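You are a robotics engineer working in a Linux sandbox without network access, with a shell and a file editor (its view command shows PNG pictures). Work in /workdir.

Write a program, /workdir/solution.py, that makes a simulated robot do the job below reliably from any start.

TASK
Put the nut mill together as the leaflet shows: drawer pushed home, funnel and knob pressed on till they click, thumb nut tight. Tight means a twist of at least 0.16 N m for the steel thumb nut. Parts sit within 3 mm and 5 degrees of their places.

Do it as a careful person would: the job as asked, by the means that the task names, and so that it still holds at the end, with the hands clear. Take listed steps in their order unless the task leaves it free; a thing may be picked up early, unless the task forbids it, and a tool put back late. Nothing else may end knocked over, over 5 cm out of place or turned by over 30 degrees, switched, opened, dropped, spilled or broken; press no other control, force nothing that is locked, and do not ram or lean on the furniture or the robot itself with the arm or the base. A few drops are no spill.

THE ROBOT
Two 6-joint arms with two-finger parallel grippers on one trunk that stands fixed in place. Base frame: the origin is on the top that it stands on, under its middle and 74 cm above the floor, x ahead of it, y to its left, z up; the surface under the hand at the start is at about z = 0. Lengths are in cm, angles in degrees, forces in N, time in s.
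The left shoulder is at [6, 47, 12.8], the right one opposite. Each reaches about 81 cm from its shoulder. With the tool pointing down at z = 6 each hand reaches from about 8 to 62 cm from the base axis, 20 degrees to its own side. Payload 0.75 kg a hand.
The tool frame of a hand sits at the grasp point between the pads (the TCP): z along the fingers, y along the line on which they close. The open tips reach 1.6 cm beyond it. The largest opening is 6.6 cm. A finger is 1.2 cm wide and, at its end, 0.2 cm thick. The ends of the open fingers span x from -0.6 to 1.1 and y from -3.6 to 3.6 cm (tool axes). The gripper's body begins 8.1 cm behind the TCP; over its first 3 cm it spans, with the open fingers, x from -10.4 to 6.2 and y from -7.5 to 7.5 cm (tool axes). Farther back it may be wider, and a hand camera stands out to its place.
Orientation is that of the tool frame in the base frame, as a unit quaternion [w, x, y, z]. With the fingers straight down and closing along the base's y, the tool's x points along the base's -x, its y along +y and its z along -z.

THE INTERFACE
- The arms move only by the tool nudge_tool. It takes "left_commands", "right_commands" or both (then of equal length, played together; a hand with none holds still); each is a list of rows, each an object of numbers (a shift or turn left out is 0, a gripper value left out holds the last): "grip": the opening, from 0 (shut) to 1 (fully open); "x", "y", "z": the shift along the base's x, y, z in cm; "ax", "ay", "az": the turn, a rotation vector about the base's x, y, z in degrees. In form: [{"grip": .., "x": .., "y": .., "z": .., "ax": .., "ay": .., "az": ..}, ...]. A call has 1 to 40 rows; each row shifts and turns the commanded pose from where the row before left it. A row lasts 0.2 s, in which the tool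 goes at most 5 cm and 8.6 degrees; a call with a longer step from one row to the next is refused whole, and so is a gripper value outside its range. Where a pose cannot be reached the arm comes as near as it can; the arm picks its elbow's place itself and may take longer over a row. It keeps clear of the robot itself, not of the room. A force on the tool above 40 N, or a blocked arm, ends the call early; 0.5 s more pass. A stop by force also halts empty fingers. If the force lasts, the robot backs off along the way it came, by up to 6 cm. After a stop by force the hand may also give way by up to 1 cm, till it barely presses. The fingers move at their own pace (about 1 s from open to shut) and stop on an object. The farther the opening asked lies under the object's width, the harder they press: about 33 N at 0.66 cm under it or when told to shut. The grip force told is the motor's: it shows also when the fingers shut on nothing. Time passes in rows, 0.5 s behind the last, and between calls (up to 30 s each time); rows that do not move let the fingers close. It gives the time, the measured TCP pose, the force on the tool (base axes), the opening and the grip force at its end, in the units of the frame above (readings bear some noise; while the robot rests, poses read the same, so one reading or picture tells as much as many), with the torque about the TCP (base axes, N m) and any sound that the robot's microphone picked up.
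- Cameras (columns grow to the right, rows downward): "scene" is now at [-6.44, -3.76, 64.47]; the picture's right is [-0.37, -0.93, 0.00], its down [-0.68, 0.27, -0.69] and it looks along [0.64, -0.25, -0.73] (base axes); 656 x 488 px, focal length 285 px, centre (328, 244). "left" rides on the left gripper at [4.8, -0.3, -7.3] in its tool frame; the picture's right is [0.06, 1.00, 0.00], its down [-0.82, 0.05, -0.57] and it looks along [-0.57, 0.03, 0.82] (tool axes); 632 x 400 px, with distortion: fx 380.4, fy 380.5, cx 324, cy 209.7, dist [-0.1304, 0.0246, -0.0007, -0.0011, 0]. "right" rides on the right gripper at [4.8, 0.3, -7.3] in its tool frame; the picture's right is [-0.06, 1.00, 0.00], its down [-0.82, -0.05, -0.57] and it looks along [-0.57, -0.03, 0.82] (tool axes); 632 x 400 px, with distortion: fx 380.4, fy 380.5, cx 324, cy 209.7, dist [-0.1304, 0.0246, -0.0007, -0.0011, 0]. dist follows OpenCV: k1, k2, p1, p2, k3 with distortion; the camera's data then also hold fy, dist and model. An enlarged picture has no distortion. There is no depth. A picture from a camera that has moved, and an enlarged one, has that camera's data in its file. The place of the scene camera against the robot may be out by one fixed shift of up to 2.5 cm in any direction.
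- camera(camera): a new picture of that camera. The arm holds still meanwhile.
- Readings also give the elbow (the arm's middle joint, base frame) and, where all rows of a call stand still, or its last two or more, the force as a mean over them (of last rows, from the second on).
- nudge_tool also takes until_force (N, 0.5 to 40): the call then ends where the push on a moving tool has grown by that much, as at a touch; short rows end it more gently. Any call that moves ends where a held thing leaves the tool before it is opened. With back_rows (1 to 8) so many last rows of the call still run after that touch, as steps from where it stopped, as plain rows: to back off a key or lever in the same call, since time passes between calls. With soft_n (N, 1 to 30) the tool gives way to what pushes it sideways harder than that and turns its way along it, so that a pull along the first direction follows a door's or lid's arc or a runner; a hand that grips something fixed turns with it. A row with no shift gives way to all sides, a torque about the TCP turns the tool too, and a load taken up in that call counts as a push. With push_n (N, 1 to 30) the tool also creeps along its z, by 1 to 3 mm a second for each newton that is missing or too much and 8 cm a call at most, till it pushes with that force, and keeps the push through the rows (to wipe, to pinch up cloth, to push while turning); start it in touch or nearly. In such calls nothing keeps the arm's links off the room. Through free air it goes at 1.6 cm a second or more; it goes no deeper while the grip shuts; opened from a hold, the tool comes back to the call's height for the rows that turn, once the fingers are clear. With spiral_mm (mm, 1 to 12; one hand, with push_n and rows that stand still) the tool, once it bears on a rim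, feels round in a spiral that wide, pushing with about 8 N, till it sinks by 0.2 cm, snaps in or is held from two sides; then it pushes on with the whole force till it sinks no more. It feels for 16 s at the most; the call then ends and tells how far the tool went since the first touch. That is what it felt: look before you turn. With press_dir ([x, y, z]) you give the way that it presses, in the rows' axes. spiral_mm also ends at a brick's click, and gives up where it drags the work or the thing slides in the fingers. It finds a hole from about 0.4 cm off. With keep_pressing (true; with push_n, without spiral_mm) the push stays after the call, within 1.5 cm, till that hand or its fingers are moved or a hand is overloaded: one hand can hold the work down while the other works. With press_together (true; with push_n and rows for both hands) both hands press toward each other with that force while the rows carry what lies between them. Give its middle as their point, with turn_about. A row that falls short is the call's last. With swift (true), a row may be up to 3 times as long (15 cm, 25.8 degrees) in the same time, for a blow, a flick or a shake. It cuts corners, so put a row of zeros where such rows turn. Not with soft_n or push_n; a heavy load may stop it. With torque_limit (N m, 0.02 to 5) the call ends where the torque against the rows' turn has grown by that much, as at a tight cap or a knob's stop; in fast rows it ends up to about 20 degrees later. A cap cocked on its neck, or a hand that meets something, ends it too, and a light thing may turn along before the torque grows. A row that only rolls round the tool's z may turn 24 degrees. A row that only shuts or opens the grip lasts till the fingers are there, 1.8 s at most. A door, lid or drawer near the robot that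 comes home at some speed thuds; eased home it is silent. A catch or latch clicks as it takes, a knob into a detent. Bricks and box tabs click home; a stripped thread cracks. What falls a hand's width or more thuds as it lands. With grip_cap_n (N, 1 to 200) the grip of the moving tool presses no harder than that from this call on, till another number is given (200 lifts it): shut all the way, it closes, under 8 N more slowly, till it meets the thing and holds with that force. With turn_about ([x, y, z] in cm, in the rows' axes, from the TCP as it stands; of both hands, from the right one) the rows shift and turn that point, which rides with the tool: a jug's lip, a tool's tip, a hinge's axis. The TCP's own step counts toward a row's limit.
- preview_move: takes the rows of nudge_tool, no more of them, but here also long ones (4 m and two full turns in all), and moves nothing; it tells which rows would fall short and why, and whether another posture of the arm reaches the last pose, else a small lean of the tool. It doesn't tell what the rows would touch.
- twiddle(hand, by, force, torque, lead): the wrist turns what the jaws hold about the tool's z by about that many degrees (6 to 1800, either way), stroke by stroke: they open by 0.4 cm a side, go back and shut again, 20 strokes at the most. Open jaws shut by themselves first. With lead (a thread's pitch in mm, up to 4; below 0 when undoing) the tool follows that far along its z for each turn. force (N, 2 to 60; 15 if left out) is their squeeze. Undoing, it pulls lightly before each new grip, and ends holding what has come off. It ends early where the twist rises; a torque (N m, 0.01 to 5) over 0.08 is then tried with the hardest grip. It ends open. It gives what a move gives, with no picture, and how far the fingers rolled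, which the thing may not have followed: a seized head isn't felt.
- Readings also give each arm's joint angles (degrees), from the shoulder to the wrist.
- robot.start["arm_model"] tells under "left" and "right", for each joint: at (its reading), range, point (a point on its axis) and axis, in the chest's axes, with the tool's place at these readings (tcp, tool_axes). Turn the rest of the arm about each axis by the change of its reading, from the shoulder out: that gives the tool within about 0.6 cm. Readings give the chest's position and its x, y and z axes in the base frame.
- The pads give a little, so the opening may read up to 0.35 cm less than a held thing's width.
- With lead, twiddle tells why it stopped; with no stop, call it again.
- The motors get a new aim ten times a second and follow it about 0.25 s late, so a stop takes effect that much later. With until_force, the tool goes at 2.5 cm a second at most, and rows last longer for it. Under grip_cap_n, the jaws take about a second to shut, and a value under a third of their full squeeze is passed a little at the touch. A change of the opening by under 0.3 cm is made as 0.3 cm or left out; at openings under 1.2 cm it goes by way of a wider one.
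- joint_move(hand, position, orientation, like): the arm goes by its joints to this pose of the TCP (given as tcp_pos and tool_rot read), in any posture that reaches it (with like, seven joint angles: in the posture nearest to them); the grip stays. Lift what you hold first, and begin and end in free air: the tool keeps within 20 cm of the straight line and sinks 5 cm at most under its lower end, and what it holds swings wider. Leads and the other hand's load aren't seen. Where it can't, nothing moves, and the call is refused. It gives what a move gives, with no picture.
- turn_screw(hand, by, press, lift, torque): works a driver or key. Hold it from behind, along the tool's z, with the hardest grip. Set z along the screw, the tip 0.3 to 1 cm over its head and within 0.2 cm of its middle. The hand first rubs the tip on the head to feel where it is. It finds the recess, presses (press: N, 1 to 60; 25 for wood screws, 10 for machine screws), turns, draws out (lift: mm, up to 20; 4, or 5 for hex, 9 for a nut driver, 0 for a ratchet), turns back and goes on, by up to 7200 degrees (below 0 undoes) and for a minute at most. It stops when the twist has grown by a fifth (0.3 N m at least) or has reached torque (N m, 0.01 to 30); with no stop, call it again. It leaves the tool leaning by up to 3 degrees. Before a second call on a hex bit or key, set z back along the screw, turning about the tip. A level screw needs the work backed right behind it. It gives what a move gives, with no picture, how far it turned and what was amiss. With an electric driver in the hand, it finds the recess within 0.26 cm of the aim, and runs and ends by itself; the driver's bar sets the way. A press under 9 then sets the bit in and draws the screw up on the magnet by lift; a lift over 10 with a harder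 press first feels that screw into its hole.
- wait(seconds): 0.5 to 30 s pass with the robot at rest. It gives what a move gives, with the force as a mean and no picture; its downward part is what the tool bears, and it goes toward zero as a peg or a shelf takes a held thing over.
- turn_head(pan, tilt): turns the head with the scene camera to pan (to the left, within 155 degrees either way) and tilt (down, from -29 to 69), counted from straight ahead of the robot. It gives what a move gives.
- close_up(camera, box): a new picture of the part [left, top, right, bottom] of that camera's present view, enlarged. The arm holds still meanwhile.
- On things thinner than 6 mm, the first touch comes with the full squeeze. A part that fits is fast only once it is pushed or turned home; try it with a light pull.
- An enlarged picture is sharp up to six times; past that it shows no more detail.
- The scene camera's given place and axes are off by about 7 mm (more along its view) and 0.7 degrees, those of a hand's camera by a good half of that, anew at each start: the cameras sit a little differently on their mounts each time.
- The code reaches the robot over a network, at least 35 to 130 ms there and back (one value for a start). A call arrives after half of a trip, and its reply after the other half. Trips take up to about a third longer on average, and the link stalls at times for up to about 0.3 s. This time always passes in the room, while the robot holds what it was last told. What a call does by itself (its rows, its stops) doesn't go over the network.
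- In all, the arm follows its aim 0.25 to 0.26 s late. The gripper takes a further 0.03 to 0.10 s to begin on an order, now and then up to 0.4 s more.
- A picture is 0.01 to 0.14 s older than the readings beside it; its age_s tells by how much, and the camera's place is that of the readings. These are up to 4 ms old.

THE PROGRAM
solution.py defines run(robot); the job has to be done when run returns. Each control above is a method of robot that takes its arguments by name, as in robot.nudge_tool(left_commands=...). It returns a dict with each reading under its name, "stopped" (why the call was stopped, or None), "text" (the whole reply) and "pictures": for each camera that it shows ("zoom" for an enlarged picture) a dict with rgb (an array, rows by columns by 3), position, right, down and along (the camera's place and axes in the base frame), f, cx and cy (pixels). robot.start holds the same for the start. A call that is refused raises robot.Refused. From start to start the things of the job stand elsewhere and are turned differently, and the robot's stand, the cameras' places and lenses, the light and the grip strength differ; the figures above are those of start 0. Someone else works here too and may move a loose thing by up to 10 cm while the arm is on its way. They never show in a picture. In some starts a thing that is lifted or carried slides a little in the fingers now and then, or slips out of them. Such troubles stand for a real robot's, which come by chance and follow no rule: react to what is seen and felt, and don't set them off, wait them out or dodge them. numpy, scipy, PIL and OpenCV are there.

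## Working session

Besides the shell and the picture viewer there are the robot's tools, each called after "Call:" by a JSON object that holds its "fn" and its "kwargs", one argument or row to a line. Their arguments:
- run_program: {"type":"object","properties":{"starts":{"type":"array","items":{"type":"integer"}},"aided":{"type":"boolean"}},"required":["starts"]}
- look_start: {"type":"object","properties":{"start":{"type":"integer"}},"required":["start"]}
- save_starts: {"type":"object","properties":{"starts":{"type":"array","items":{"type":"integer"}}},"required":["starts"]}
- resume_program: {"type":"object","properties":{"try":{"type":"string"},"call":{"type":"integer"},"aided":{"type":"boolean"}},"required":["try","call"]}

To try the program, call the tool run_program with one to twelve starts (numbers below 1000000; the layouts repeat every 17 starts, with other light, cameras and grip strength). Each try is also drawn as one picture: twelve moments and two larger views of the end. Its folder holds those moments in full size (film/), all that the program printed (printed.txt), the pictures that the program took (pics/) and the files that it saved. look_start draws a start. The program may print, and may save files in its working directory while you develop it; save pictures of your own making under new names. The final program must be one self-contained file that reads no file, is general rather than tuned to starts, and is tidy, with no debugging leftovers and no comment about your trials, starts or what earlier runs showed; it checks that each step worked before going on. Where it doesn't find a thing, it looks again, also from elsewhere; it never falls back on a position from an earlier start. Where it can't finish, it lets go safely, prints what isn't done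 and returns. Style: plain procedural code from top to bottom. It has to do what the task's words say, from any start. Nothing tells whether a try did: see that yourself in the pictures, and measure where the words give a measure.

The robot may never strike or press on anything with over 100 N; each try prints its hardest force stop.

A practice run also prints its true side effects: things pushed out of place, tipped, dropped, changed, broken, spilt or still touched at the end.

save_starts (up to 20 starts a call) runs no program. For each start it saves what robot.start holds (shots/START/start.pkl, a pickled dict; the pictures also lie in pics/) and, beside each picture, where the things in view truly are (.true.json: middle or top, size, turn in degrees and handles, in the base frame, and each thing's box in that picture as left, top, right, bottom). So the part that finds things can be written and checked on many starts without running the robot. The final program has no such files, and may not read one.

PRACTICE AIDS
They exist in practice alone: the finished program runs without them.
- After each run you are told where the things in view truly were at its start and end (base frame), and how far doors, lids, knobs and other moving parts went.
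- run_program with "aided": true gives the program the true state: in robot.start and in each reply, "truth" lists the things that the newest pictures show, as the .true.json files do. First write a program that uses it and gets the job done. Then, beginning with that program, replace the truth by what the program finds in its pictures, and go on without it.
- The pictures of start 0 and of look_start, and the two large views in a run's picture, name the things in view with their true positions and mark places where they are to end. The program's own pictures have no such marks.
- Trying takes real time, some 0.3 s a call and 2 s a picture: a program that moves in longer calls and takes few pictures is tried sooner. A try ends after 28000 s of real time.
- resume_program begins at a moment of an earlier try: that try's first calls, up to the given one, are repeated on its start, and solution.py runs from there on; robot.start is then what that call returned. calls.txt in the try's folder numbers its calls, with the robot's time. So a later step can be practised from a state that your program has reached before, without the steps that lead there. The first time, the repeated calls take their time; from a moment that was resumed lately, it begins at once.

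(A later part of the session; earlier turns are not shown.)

```bash
cd /workdir && grep -v "^\[[0-9]*\]   g\| advance\| settle\|MOVED drawer\| roll" runs/039_start44/log.txt | cut -c1-200 | head -120
```

```text
[12] clutter 3016 o 1
[35] cal right 9 0.00 -0.01 0.13 -0.03 0.20 -0.00 0.44 0.10 0.10 0.01 0.53 -0.71 -0.12 -0.26 0.17 -0.67 -1.09 1.79 -0.41 1.05 0.38
[48] spot scene 40 cpu 9 ['drawer 0.80@41(21,3)', 'ring 0.89@43(43,14)', 'funnel 0.81@44(45,-33)', 'crank 0.84@44(46,-44)', 'crank 0.85@44(46,-44)', 'bush 0.51@45(28,-43)', 'knob 0.92@45(28,-43)', 'nu
[48] clutter 2923 o 3
[65] cal left 6 0.80 -0.16 -0.11 -0.07 0.52 -0.02 -0.33 0.11 -0.25 0.30 -0.09 -0.11 -0.64 -0.48 -0.69 1.53 1.56 0.44 -0.00 0.00 -0.00
[71] spot right 69 cpu 0 ['bush 0.83@71(46,-19)'] missing [] o 4
[73] clutter 2947 o 5
[73] ===== drawer t 177.2 149
[73] relay bush right 12.01 -3.00 -60 margin 0.6
[73] take right bush cost 1.0 [  29.   38.   76.   16.   72. -113.]
[75] fit_near bush 0.87 360 0.04 0.16 -0.01 0.00 o 6
[89] grip bush w 1.46 0.88 308 -0.03 -0.22 -0.07 0.25 0.25 0.18 o 7
[91] grip bush w 1.46 0.89 305 -0.01 -0.00 0.01 0.03 -0.00 -0.00 o 8
[101] take right drawer cost 0.0 [ 72.  38.  69.   0.  73. -84.]
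[104] fit_near drawer 0.74 779 0.24 -0.12 0.12 0.20 o 9
[120] grip drawer w 1.21 0.69 453 0.07 -0.21 -0.12 0.10 -0.82 -0.81 o 10
[122] grip drawer w 1.21 0.72 460 -0.03 -0.02 0.10 -0.26 4.00 -0.26 o 11
[124] mill scene True 0.92 584 -0.00 0.01 0.05 o 12
[149] mill scene True 0.93 831 -0.01 0.00 0.01 o 13
[149] SEAT drawer 5.68 sup 0.91 -5.68 -0.10 0.00 0.00 0.00 -0.11 true ('-5.57 -0.26 0.04 0.00', 0) o 14
[173] mill scene True 0.93 804 -0.00 0.00 0.00 o 15
[173] SEAT drawer 0.02 sup 0.82 -0.02 -0.08 0.00 0.00 0.00 -0.17 true ('-0.07 -0.17 0.04 0.00', 0) o 16
[173] ===== bush t 326.3 261
[173] take right bush cost 0.0 [82. 27. 93.  0. 60.  6.]
[176] fit_near bush 0.84 376 0.01 -0.02 0.03 0.00 o 17
[188] grip bush w 1.39 0.17 335 -0.00 -0.02 -0.05 -0.14 0.51 -0.01 o 18
[190] grip bush w 1.39 0.2 369 0.12 -0.05 -0.20 -3.06 -4.96 -0.10 o 19
[191] mill right True 0.82 358 0.11 -0.27 0.23 o 20
[200] peck bush False 11.59
[214] peck bush False 11.72
[218] grip bush w 1.39 0.2 369 0.12 -0.05 -0.20 -3.04 -4.77 -0.10 o 21
[219] mill right True 0.84 358 -0.01 0.00 0.04 o 22
[230] peck bush False 11.71
[239] peck bush False 11.73
[257] peck bush False 11.72
[279] peck bush True 2.71
[280] MOVED bush [35.3, -18.3, 10.0] [35.3, -18.3, 7.2] tilt 0
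[283] mill scene True 0.93 798 -0.10 0.27 -0.27 o 23
[283] SEAT bush 0.02 sup 0.92 -0.01 -0.03 0.02 0.01 0.05 -100.00 true ('0.00 -0.13 0.00 -32.00', 0) o 24
[283] ===== ring t 457.4 372
[283] relay ring left 15.00 -3.00 150 margin 0.6
[283] take left ring cost 0.0 [-41.  33.  81.  -1.  66.   6.]
[285] fit_near ring 0.77 702 -0.09 0.36 0.44 0.56 o 25
[294] grip ring w 5.53 0.82 652 -0.03 -0.02 -0.03 -0.13 -0.59 0.13 o 26
[296] grip ring w 5.53 0.83 649 -0.00 -0.00 0.00 -0.01 0.03 -0.01 o 27
[304] take right ring cost 0.0 [ 79.  26.  91.   0.  64. -13.]
[308] fit_near ring 0.75 708 -0.08 -0.21 -0.05 -0.12 o 28
[317] grip ring w 5.53 0.8 654 -0.01 -0.22 -0.08 -0.18 -0.65 0.04 o 29
[319] grip ring w 5.53 0.81 651 0.01 -0.00 -0.00 -0.07 0.05 0.19 o 30
[320] mill right True 0.86 235 0.08 -0.21 -0.03 o 31
[354] peck ring True 0.51
[358] mill scene True 0.96 678 -0.08 0.22 0.04 o 32
[358] SEAT ring 0.07 sup 0.75 0.03 -0.00 0.07 0.40 -0.55 -2.06 true ('-0.03 -0.00 0.03 -0.00', 0) o 33
[358] ===== cone t 573.5 466
[358] take right cone cost 0.0 [53. 39. 62.  1. 80.  4.]
[360] fit_near cone 0.73 429 0.31 -0.30 0.06 -0.75 o 34
[377] grip cone w 2.12 0.76 414 0.01 -0.23 -0.01 -0.14 -0.59 5.69 o 35
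[379] grip cone w 2.12 0.75 417 -0.01 0.00 0.00 0.00 -0.15 -0.08 o 36
[380] mill right True 0.39 155 0.00 0.00 0.00 o 37
[407] peck cone True -0.02
[409] MOVED cone [35.2, -18.2, 12.0] [35.3, -18.2, 15.1] tilt 1
[411] mill scene True 0.97 602 -0.01 0.00 -0.01 o 38
[411] SEAT cone -0.04 sup 0.93 0.01 0.02 -0.04 -0.09 -0.06 -29.77 true ('-0.00 0.07 0.00 -30.00', 0) o 39
[411] ===== funnel t 646.3 532
[411] take right funnel cost 0.0 [ -2.   5. 126.  48.  43.  -8.]
[414] fit_near funnel 0.84 673 -0.24 -0.26 -0.03 0.00 o 40
[423] grip funnel w 0.29 0.56 533 0.26 -0.05 -0.16 1.70 -0.54 -0.08 o 41
[425] grip funnel w 0.26 0.73 513 0.32 -0.08 0.02 -0.79 -3.39 -0.22 o 42
[426] mill right True 0.75 213 0.12 -0.14 0.34 o 43
[445] peck funnel True 0.16
[449] mill scene True 0.94 380 -0.09 0.14 -0.33 o 44
[449] SEAT funnel 0.18 sup 0.87 -0.05 0.05 0.18 0.06 -0.04 40.00 true ('0.00 -0.03 0.13 143.00', 0) o 45
[462] nudge_tool TEXT None ['heard: snap']
[465] mill scene True 0.95 379 -0.01 0.00 -0.01 o 46
[465] SEAT funnel 0.08 sup 0.89 -0.04 0.01 0.08 0.07 -0.04 40.00 true ('0.00 -0.03 0.03 143.00', 0) o 47
[465] ===== crank t 725.9 605
[465] take right crank cost 0.0 [   5.   20.  106.    1.   55. -106.]
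[468] fit_near crank 0.95 297 0.10 -0.10 0.15 0.12 o 48
[478] grip crank w 2.94 0.78 314 -0.04 -0.20 0.07 0.06 -1.34 -1.37 o 49
[480] grip crank w 2.94 0.68 318 -0.00 -0.00 0.02 0.01 -0.22 0.02 o 50
[481] mill right True 0.55 170 0.00 0.00 0.00 o 51
[495] peck crank True 0.01
[499] mill scene True 0.92 683 -0.01 0.00 -0.00 o 52
[499] SEAT crank 0.04 sup 0.75 0.00 -0.02 0.04 0.51 3.70 -29.65 true ('0.06 -0.11 -0.64 -30.00', 4) o 53
[499] ===== washer t 774.2 650
[499] take right washer cost 0.0 [-11. -18. 155.   1.  45. -13.]
[502] fit_near washer 0.82 447 -0.26 -0.06 0.04 0.00 o 54
[510] nudge_tool TEXT stopped in row 2 (right hand): the force on the tool passed its limit at 42 N (the readings are from after the stop); the commanded pose is now the measured one ['stopped in row 
[510] PRINT Trying again: the right arm was stopped: stopped in row 2 (right hand): the force on the tool passed its limit at 42 N (the readings are from after the stop); the commanded pose is now the
[515] mill scene True 0.93 682 0.00 -0.00 -0.01 o 55
[516] mill scene True 0.93 680 -0.00 0.00 -0.00 o 56
[516] SEAT washer None sup 0.0 -13.54 -32.16 -16.35 0.00 0.00 0.33 true ('-13.04 -32.06 -16.36 49.00', 0) o 57
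[521] spot scene 521 cpu 0 [] missing [] o 58
[521] clutter 2907 o 59
[521] ===== washer t 804.9 671
[521] take right washer cost 0.0 [-12. -19. 155.   1.  45. -14.]
[524] fit_near washer 0.79 476 0.02 -0.01 0.00 0.00 o 60
[534] grip washer w 2.43 0.82 490 -0.04 -0.22 0.05 -0.30 -0.17 0.02 o 61
[536] grip washer w 2.41 0.84 506 0.00 -0.00 -0.01 0.14 0.12 -0.00 o 62
[537] mill right True 0.64 160 0.00 0.00 0.00 o 63
[546] peck washer False 2.13
[555] peck washer False 2.09
[559] grip washer w 2.41 0.83 504 0.00 0.00 -0.00 0.05 -0.09 -0.00 o 64
[560] mill right True 0.63 162 0.00 0.00 0.00 o 65
[570] peck washer False 2.13
[577] peck washer False 2.12
[585] peck washer False 2.10
[595] peck washer False 2.10
[599] grip washer w 2.41 0.84 504 -0.00 0.00 -0.00 0.04 0.07 -0.00 o 66
[600] mill right True 0.63 159 0.00 0.00 0.00 o 67
[609] peck washer False 2.13
[620] peck washer False 2.11
[631] peck washer True -0.01
[635] mill scene True 0.93 671 0.00 0.00 0.00 o 68
[635] SEAT washer 0.02 sup 0.74 -0.01 -0.02 0.02 0.19 -1.47 40.00 true ('-0.10 -0.03 -0.06 87.00', 3) o 69
[635] ===== nut t 937.6 814
[635] take right nut cost 0.0 [ 24.   5. 129.   1.  47.  52.]
[638] fit_near nut 0.77 361 -0.14 -0.24 -0.16 0.00 o 70
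[649] grip nut w 2.89 0.84 368 0.07 -0.21 -0.22 -0.64 1.91 0.47 o 71
[651] grip nut w 2.89 0.83 369 0.01 -0.00 -0.01 0.08 0.18 -0.00 o 72
```

```bash
cd /workdir && ls && ls src dev runs | head -150 && wc -l src/* && cp -r src src_v3
```

```text
__pycache__
dev
pics
runs
shots
solution.py
src
src_v1
src_v2
start0
dev:
base.py
cal.pkl
cal0.py
calls.py
debug.py
e1.py
e10.py
e11.py
e12.py
e13.py
e14.py
e2.py
e3.py
e4.py
e5.py
e6.py
e7.py
e8.py
e9.py
elb.py
fb.py
fb2.py
fb3.py
fe.py
ff.py
ff2.py
fp.py
hooks.py
jobs.py
kin.py
lay.py
lg.sh
load.py
mc.py
mk.sh
ml.py
mont.py
ov.py
parts.py
plan2.py
plan_test.py
plot.py
pts.py
res.sh
sag.pkl
slips.py
sm.sh
sub.py
sv.py
t1.py
t10.py
t11.py
t12.py
t13.py
t14.py
t15.py
t16.py
t17.py
t18.py
t19.py
t2.py
t20.py
t21.py
t22.py
t23.py
t3.py
t4.py
t5.py
t6.py
t7.py
t8.py
t9.py
views.py
vis.py

runs:
002_start1
003_start1
004_start1
005_start0
006_start0
006_start13
006_start4
007_start0
008_start0
008_start13
008_start4
009_start0
010_start0
011_start0
012_start0
013_start0
014_start0
015_start0
016_start0
017_start0
018_start0
019_start0
020_start0
021_start0
022_start0
023_start0
024_start0
025_start0
026_start0
027_start0
027_start1
027_start5
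028_start1
028_start5
028_start9
029_start1
029_start12
029_start2
029_start3
029_start4
029_start5
029_start6
029_start8
030_start0
030_start10
030_start11
030_start13
030_start14
030_start15
030_start16
030_start7
031_start17
031_start18
031_start19
031_start20
031_start21
031_start22
031_start23
031_start25
031_start26
031_start29
031_start30
031_start31
032_start0
032_start2
032_start4
032_start7
033_start21
033_start24
033_start25
033_start27
033_start28
033_start29
    81 src/a_head.py
   191 src/b_solid.py
   147 src/c_view.py
   184 src/d_parts.py
   340 src/e_arm.py
   242 src/f_look.py
   287 src/g_find.py
   291 src/h_hold.py
   260 src/i_fit.py
   189 src/j_main.py
  2212 total
```

```bash
cd /workdir && cat src/a_head* src/b_* src/c_*
```

```text
"""Assemble the nut mill: drawer, bush, ring, cone, funnel, crank, washer, thumb nut, knob.

Lengths are in cm and poses are 4x4 matrices. Every part is described by a small
solid model whose edges are fitted to the pictures.
"""
import itertools
from collections import defaultdict
from types import SimpleNamespace

import cv2
import numpy as np
from scipy import ndimage
from scipy.optimize import least_squares
from scipy.spatial import KDTree
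from scipy.spatial.transform import Rotation


# ---------------------------------------------------------------- geometry

def frame(at=(0, 0, 0), rot=None):
    pose = np.eye(4)
    pose[:3, 3] = at
    if rot is not None:
        pose[:3, :3] = rot
    return pose


def shift(x=0.0, y=0.0, z=0.0):
    return frame((x, y, z))


def turn(x=0.0, y=0.0, z=0.0):
    """The pose that turns by this rotation vector, in degrees."""
    return frame(rot=cv2.Rodrigues(np.radians([float(x), float(y), float(z)]))[0])


def motion(step):
    """Six numbers (shift, rotation vector in degrees) as a pose."""
    return shift(*step[:3]) @ turn(*step[3:])


def numbers(pose):
    return np.r_[pose[:3, 3], Rotation.from_matrix(pose[:3, :3]).as_rotvec(degrees=True)]


def inverse(pose):
    return frame(-pose[:3, :3].T @ pose[:3, 3], pose[:3, :3].T)


def moved(pose, points):
    return np.asarray(points, float) @ pose[:3, :3].T + pose[:3, 3]


def unit(vectors):
    return vectors / (np.linalg.norm(vectors, axis=-1, keepdims=True) + 1e-12)


def dot(a, b):
    return np.einsum('...i,...i', a, b)


def wrap(angle, period=360.0):
    return (angle + period / 2) % period - period / 2


def heading(pose):
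    return np.degrees(np.arctan2(pose[1, 0], pose[0, 0]))


def lean(pose):
    return np.degrees(np.arccos(np.clip(pose[2, 2], -1, 1)))


def pose_gap(one, other):
    """The distance between two poses, with ten degrees counted as a centimetre."""
    return np.linalg.norm(numbers(inverse(one) @ other) * [1, 1, 1, 0.1, 0.1, 0.1])


def standing(x, y, yaw=0.0, z=0.0):
    return shift(x, y, z) @ turn(z=yaw)


# ---------------------------------------------------------------- solid models
# An edge sample is a row: point, tangent, the normals of the two faces that meet
# there, the radius of the rounding, and its weights as an outline and as a crease.

def edge_rows(points, tangent, first, second, *rest):
    columns = [np.broadcast_to(part, points.shape) for part in (points, tangent, first, second)]
    return np.hstack(columns + [np.tile(rest, (len(points), 1))])


def box_edges(low, high, side, step, *rest):
    rows, axes = [], np.eye(3)
    for along in range(3):
        a, b = (along + 1) % 3, (along + 2) % 3
        count = max(2, round((high[along] - low[along]) / step))
        for sa, sb in itertools.product((-1, 1), repeat=2):
            points = np.zeros((count, 3))
            points[:, along] = np.linspace(low[along], high[along], count + 2)[1:-1]
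            points[:, a] = high[a] if sa > 0 else low[a]
            points[:, b] = high[b] if sb > 0 else low[b]
            first = sa * axes[a] * (1 if a == 2 else side)
            second = sb * axes[b] * (1 if b == 2 else side)
            if side > 0 or along == 2 or (sa if a == 2 else sb) > 0:
                rows.append(edge_rows(points, axes[along], first, second, *rest))
    return np.vstack(rows)


def make_solid(kind, extent, place=None, **fields):
    """A piece of a shape, with a ball round the points that span it."""
    middle = (extent.min(0) + extent.max(0)) / 2
    return SimpleNamespace(kind=kind, middle=middle, radius=np.linalg.norm(extent - middle, axis=1).max() + 0.2,
                           place=np.eye(4) if place is None else place, **fields)


def block(x, y, z, step=0.3, rounding=0.0, outline=1.0, crease=0.0, pocket=None, inner=1.0):
    """A box, with an optional box-shaped pocket that is open upward."""
    low, high = np.array([x, y, z], float).T
    rows = box_edges(low, high, 1, step, rounding, outline, crease)
    if pocket is not None:
        pocket = np.array(pocket, float).T
        rows = np.vstack([rows, box_edges(*pocket, -1, step, rounding, inner * outline, inner * crease)])
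    return make_solid('block', np.array([low, high]), low=low, high=high, pocket=pocket, rows=rows)


def lathe(profile, step=0.15, place=None, outline=1.0, crease=1.0, sides=1.0, slot=0.0):
    """A turned solid. The profile (radius, height) runs up the outside and down the inside."""
    profile = np.array(profile, float)
    run = np.roll(profile, -1, 0) - profile
    normals = unit(np.c_[run[:, 1], -run[:, 0]])
    rows = []
    for (radius, z), before, after in zip(profile, np.roll(normals, 1, 0), normals):
        if radius > 0:
            angles = np.linspace(0, 2 * np.pi, 4 * round(radius * 1.6 / step + 1), endpoint=False)
            out = np.c_[np.cos(angles), np.sin(angles), 0 * angles]
            first, second = (out * n[0] + [0, 0, n[1]] for n in (before, after))
            sharp = crease * (before @ after < 0.8 and before[0] * after[1] > before[1] * after[0])
            rows.append(edge_rows(out * radius + [0, 0, z], np.cross([0, 0, 1], out),
                                  first, second, 0.0, outline, sharp))
    rows = np.vstack(rows)
    return make_solid('lathe', rows[:, :3], place, profile=profile, run=run, normals=normals, step=step, sides=sides,
                      slot=slot, rows=rows[np.abs(rows[:, 0]) >= slot])


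def wire(points, weight=1.0):
    """An edge that is drawn through these points and hides nothing."""
    points = np.asarray(points, float)
    rows = edge_rows(points, unit(np.gradient(points, axis=0)), 0.0, 0.0, 0.0, weight, weight)
    return make_solid('wire', points, rows=rows)


def circle(radius, z, step=0.05, weight=1.0):
    angles = np.arange(0, 2 * np.pi, step / radius)
    return wire(np.c_[radius * np.cos(angles), radius * np.sin(angles), z + 0 * angles], weight)


def screen(*corners):
    """A triangle that hides what lies behind it and has no edges of its own."""
    return make_solid('screen', np.array(corners), corners=np.array(corners))


def placed(shape, pose):
    return [SimpleNamespace(**{**vars(solid), 'place': pose @ solid.place}) for solid in shape]


def side_lines(solid, eye):
    """Where the sight lines graze the flanks of a turned solid."""
    rows = []
    for (radius, z), run, normal in zip(solid.profile, solid.run, solid.normals):
        if normal[0] > 0.05:
            cosine = (radius - normal[1] * (eye[2] - z) / normal[0]) / (np.hypot(*eye[:2]) + 1e-9)
            share = np.linspace(0, 1, round(np.hypot(*run) / solid.step) + 3)[1:-1, None]
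            for side in (-1, 1):
                angle = np.arctan2(eye[1], eye[0]) + side * np.arccos(np.clip(cosine, -1, 1))
                out, up = np.array([np.cos(angle), np.sin(angle), 0]), np.array([0, 0, 1.0])
                along, face = out * run[0] + up * run[1], out * normal[0] + up * normal[1]
                weight = solid.sides * (abs(cosine) < 0.98 and abs(radius * out[0]) >= solid.slot)
                rows.append(edge_rows(out * radius + up * z + share * along, unit(along),
                                      face, face, 0.0, weight, weight))
    return rows


def slab_span(low, high, origin, ray):
    ray = np.where(np.abs(ray) < 1e-9, 1e-9, ray)
    one, two = (low - origin) / ray, (high - origin) / ray
    return np.maximum(np.minimum(one, two).max(1), 0), np.minimum(np.maximum(one, two).min(1), 1)


def blocks_sight(solid, points, eye):
    """Which of the points the solid hides from the eye (both in its shape's frame)."""
    back = inverse(solid.place)
    origin = moved(back, points)
    ray = moved(back, eye) - origin
    if solid.kind == 'screen':
        corner, (one, two) = solid.corners[0], solid.corners[1:] - solid.corners[0]
        basis = np.linalg.inv([one, two, np.cross(one, two)])
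        origin, ray = (origin - corner) @ basis, ray @ basis
        t = -origin[:, 2] / (ray[:, 2] + 1e-12)
        u, v = (origin[:, :2] + t[:, None] * ray[:, :2]).T
        return (t > 0) & (t < 1) & (u >= 0) & (v >= 0) & (u + v <= 1)
    if solid.kind == 'block':
        enter, leave = slab_span(solid.low, solid.high, origin, ray)
        hit = enter < leave
        if solid.pocket is not None:
            first, last = slab_span(solid.pocket[0] - 1e-3, solid.pocket[1] + 1e-3, origin, ray)
            hit &= (first > enter) | (last < leave)
        return hit
    hit = np.zeros(len(origin), bool)
    for (radius, z), (wider, higher) in zip(solid.profile, solid.run):
        if radius == 0 and wider == 0:
            continue
        higher = higher if abs(higher) > 1e-3 else 1e-3
        r0, r1 = radius + wider / higher * (origin[:, 2] - z), wider / higher * ray[:, 2]
        a = dot(ray[:, :2], ray[:, :2]) - r1 * r1
        b = dot(origin[:, :2], ray[:, :2]) - r0 * r1
        square = b * b - a * (dot(origin[:, :2], origin[:, :2]) - r0 * r0)
        for sign in (-1, 1):
            t = (-b + sign * np.sqrt(np.maximum(square, 0))) / (a + 1e-12)
            share = (origin[:, 2] + t * ray[:, 2] - z) / higher
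            hit |= ((square > 0) & (t > 0) & (t < 1) & (share >= 0) & (share <= 1)
                    & (np.abs(origin[:, 0] + t * ray[:, 0]) >= solid.slot))
    return hit


def hidden(things, points, eye):
    """Which points lie behind one of the things, given as (shape, pose)."""
    mask = np.zeros(len(points), bool)
    for shape, pose in things:
        back = inverse(pose)
        local, local_eye = moved(back, points), moved(back, eye)
        sights = unit(local - local_eye)
        for solid in shape:
            to_middle = moved(solid.place, solid.middle) - local_eye
            along = sights @ to_middle
            near = (along * along > to_middle @ to_middle - solid.radius ** 2) & (along > -solid.radius)
            if solid.kind != 'wire' and near.any():
                mask[near] |= blocks_sight(solid, local[near], local_eye)
    return mask


def all_edges(shape, eye):
    """Points, tangents, weights and probes (just off the surface) of a shape's edges."""
    found = []
    for solid in shape:
        local = moved(inverse(solid.place), eye)
        rows = np.vstack([solid.rows] + (side_lines(solid, local) if solid.kind == 'lathe' else []))
        point, tangent, first, second = (rows[:, i:i + 3] for i in (0, 3, 6, 9))
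        rounding, outline, crease = rows[:, 12:].T
        sight, between = local - point, unit(first + second)
        faces = (dot(first, sight) > -1e-6).astype(int) + (dot(second, sight) > -1e-6)
        across = unit(np.cross(tangent, sight))
        across *= np.sign(dot(across, between))[:, None]
        outward = np.where(faces[:, None] == 1, across, between)
        seen = point + rounding[:, None] * (outward - between / (dot(between, first)[:, None] + 1e-9))
        found.append((moved(solid.place, seen), tangent @ solid.place[:3, :3].T,
                      outline * (faces == 1) + crease * (faces == 2),
                      moved(solid.place, point + 0.02 * (between + unit(sight)))))
    return [np.concatenate(column) for column in zip(*found)]


def surface_points(shape, spacing=0.45):
    """A thin cloud of points on a shape, for keeping the hands off it."""
    clouds = []
    for solid in shape:
        rows = [solid.rows]
        if solid.kind == 'lathe':
            for angle in range(0, 180, 10):
                rows += side_lines(solid, 1e3 * turn(z=angle)[:3, 0])
        clouds.append(moved(solid.place, np.vstack(rows)[:, :3]))
    cloud = np.vstack(clouds)
    cloud = cloud[np.argsort(-cloud[:, 2])]
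    return cloud[np.unique(np.round(cloud / spacing), axis=0, return_index=True)[1]]

# ---------------------------------------------------------------- pictures

def make_view(picture):
    rotation = Rotation.from_matrix(np.c_[picture['right'], picture['down'], picture['along']])
    rgb = np.asarray(picture['rgb'], np.float32)
    return SimpleNamespace(
        rgb=rgb, soft=cv2.GaussianBlur(rgb, (0, 0), 1.0), size=np.array(rgb.shape[1::-1]),
        pose=frame(picture['position'], rotation.as_matrix()), blockers=[],
        free=np.ones(rgb.shape[:2], np.float32),
        focal=np.array([picture['f'], picture.get('fy', picture['f'])]),
        centre=np.array([picture['cx'], picture['cy']]) - 0.5, dist=picture.get('dist'))


def pixels(view, points, camera=None):
    local = moved(inverse(view.pose if camera is None else camera), points)
    flat = np.clip(local[..., :2] / np.maximum(local[..., 2:], 1e-3), -1.6, 1.6)
    if view.dist is not None:
        k1, k2, p1, p2, k3 = view.dist
        x, y = flat[..., 0], flat[..., 1]
        r2 = x * x + y * y
        gain = 1 + r2 * (k1 + r2 * (k2 + r2 * k3))
        flat = np.stack([x * gain + 2 * p1 * x * y + p2 * (r2 + 2 * x * x),
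                         y * gain + p1 * (r2 + 2 * y * y) + 2 * p2 * x * y], -1)
    return flat * view.focal + view.centre


def in_picture(view, spots, margin=4):
    return np.all((spots > margin) & (spots < view.size - 1 - margin), axis=-1)


def colours(image, spots):
    """The image's values at these spots, interpolated."""
    grid = np.asarray(spots, np.float32).reshape(len(spots), -1, 2)
    values = cv2.remap(image, grid, None, cv2.INTER_LINEAR, borderMode=cv2.BORDER_REPLICATE)
    return values.reshape(spots.shape[:-1] + image.shape[2:])


def visible_edges(view, shape, pose, gap=3.0):
    """The edge samples of a shape that this view should show, some pixels apart."""
    eye = view.pose[:3, 3]
    point, tangent, weight, probe = all_edges(shape, moved(inverse(pose), eye))
    spots = pixels(view, moved(pose, point))
    index = np.flatnonzero((weight > 0) & in_picture(view, spots))
    index = index[~hidden([(shape, pose)] + view.blockers, moved(pose, probe[index]), eye)]
    index = index[np.unique(np.round(spots[index] / gap) @ [1, 10000], return_index=True)[1]]
    along = unit(pixels(view, moved(pose, point[index] + 0.01 * tangent[index])) - spots[index])
    return SimpleNamespace(view=view, index=index, point=point[index], weight=weight[index],
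                           spots=spots[index], normal=along[:, ::-1] * [1, -1])


def find_edges(edges, reach):
    """Along each sample's normal: the offsets and clearness of the three best colour steps."""
    offsets = np.arange(-reach - 2, reach + 3.0)
    along = edges.normal[:, ::-1] * [1, -1]
    line = edges.spots[:, None] + offsets[:, None] * edges.normal[:, None]
    strip = sum(colours(edges.view.soft, line + side * along[:, None]) for side in (-2, 0, 2)) / 3
    step = np.linalg.norm(strip[:, 2:] - strip[:, :-2], axis=2)
    before, peak, after = step[:, :-2], step[:, 1:-1], step[:, 2:]
    clear = peak / (peak + 6 + 0.08 * strip[:, 2:-2].mean(2))
    clear *= (peak > before) & (peak >= after) & (peak > 0.25 * peak.max(1, keepdims=True))
    clear = np.clip((clear - 0.2) / 0.6, 0, 1)
    where = offsets[2:-2] + 0.5 * (before - after) / np.minimum(before - 2 * peak + after, -1e-6)
    best = np.argsort(-clear, axis=1)[:, :3]
    edges.offsets, edges.clear = np.take_along_axis(where, best, 1), np.take_along_axis(clear, best, 1)


def misfit(edges, spots, spread):
    """For each sample, the distance to the likeliest colour step and the trust in it."""
    miss = dot(spots - edges.spots, edges.normal)[:, None] - edges.offsets
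    trust = edges.clear / (1 + (miss / spread) ** 2) ** 2
    pick = np.arange(len(miss)), trust.argmax(1)
    return miss[pick], trust[pick]


def fit_shape(views, shape, pose, slack, reaches=(10, 5, 3), about=None, first=None):
    """Refine an expected pose on the edges in the views, beginning at the pose `first`.

    slack is the doubt along and about the axes of the frame `about` (else the shape's own).
    The result's support is the share of the shape's edges that the pictures bear out. Its score
    also weighs how clearly they show, and its merit how many they are.
    """
    slack, free, probe = np.asarray(slack, float), np.flatnonzero(slack), 1e-3
    about = pose if about is None else about
    local = inverse(about) @ pose
    result = SimpleNamespace(pose=pose if first is None else first, support=0.0, score=0.0, merit=0.0, count=0)
    state = numbers(inverse(about) @ result.pose @ inverse(local))
    prior = np.diag(slack[free] ** -2.0)
    for reach in reaches:
        sets = [visible_edges(view, shape, result.pose) for view in views]
        sets = [edges for edges in sets if len(edges.point) > 5]
        if not sets:
            break
        for edges in sets:
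            find_edges(edges, reach)
        weight = np.concatenate([edges.weight for edges in sets])
        normal = np.concatenate([edges.normal for edges in sets])
        for spread in np.geomspace(reach / 2, max(reach / 5, 0.8), 4):
            poses = [about @ motion(state + nudge) @ local for nudge in [0, *(probe * np.eye(6)[free])]]
            spots = [[pixels(edges.view, moved(each, edges.point)) for edges in sets] for each in poses]
            miss, trust = np.hstack([misfit(edges, at, spread) for edges, at in zip(sets, spots[0])])
            slope = np.stack([dot(np.vstack(at) - np.vstack(spots[0]), normal) / probe for at in spots[1:]], 1)
            pull = slope.T * trust * weight / (4 * spread ** 2)
            result.know = pull @ slope + prior
            state[free] -= np.linalg.solve(result.know, pull @ miss + prior @ state[free])
        result.pose, result.count = about @ motion(state) @ local, len(weight)
        result.support = np.sum(weight * (np.abs(miss) < 1.5) * (trust > 0.02)) / weight.sum()
        trust = np.concatenate([misfit(edges, at, 1.5)[1] for edges, at in zip(sets, spots[0])])
        result.score, result.merit = weight @ trust / weight.sum(), weight @ (trust - 0.2)
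    return result


def best_fit(fits, by='support'):
    nothing = SimpleNamespace(pose=None, support=0.0, score=0.0, merit=0.0, count=0)
    return max(fits, key=lambda fit: getattr(fit, by), default=nothing)


def edge_field(view, shrink):
    """Per pixel of a reduced picture, the direction of the colour step as a doubled angle."""
    small = cv2.resize(view.rgb, None, fx=1 / shrink, fy=1 / shrink, interpolation=cv2.INTER_AREA)
    small = cv2.GaussianBlur(small, (0, 0), 0.8)
    gx, gy = (cv2.Sobel(small, cv2.CV_32F, *order, scale=0.25) for order in ((1, 0), (0, 1)))
    field = np.dstack([dot(gx, gx) - dot(gy, gy), 2 * dot(gx, gy)])
    power = dot(gx, gx) + dot(gy, gy)
    field /= (power + (6 + 0.1 * small.mean(2)) ** 2)[..., None]
    field *= cv2.resize(view.free, field.shape[1::-1])[..., None]
    return cv2.GaussianBlur(field, (0, 0), 1.0)


def slide_search(view, shape, poses, radius, shrink=2, keep=3):
    """Slide each pose's outline over the picture: the best (score, pose, pixel shift) found."""
    reach = int(radius / shrink) + 1
    field = np.pad(edge_field(view, shrink), ((reach, reach), (reach, reach), (0, 0)))
    found = []
    for pose in poses:
        edges = visible_edges(view, shape, pose, gap=2.0 * shrink)
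        score = np.zeros((2 * reach + 1, 2 * reach + 1), np.float32)
        nx, ny = edges.normal.T
        cells = np.round((edges.spots + 0.5) / shrink - 0.5).astype(int)
        for (x, y), a, b in zip(cells, edges.weight * (nx * nx - ny * ny), edges.weight * 2 * nx * ny):
            window = field[y:y + 2 * reach + 1, x:x + 2 * reach + 1]
            score += float(a) * window[..., 0] + float(b) * window[..., 1]
        score /= edges.weight.sum() + 5
        rows, columns = np.nonzero(score >= cv2.dilate(score, np.ones((5, 5))))
        for i in np.argsort(-score[rows, columns])[:keep]:
            found.append((score[rows[i], columns[i]], pose, shrink * np.array([columns[i] - reach, rows[i] - reach])))
    return sorted(found, key=lambda item: -item[0])[:keep]
```

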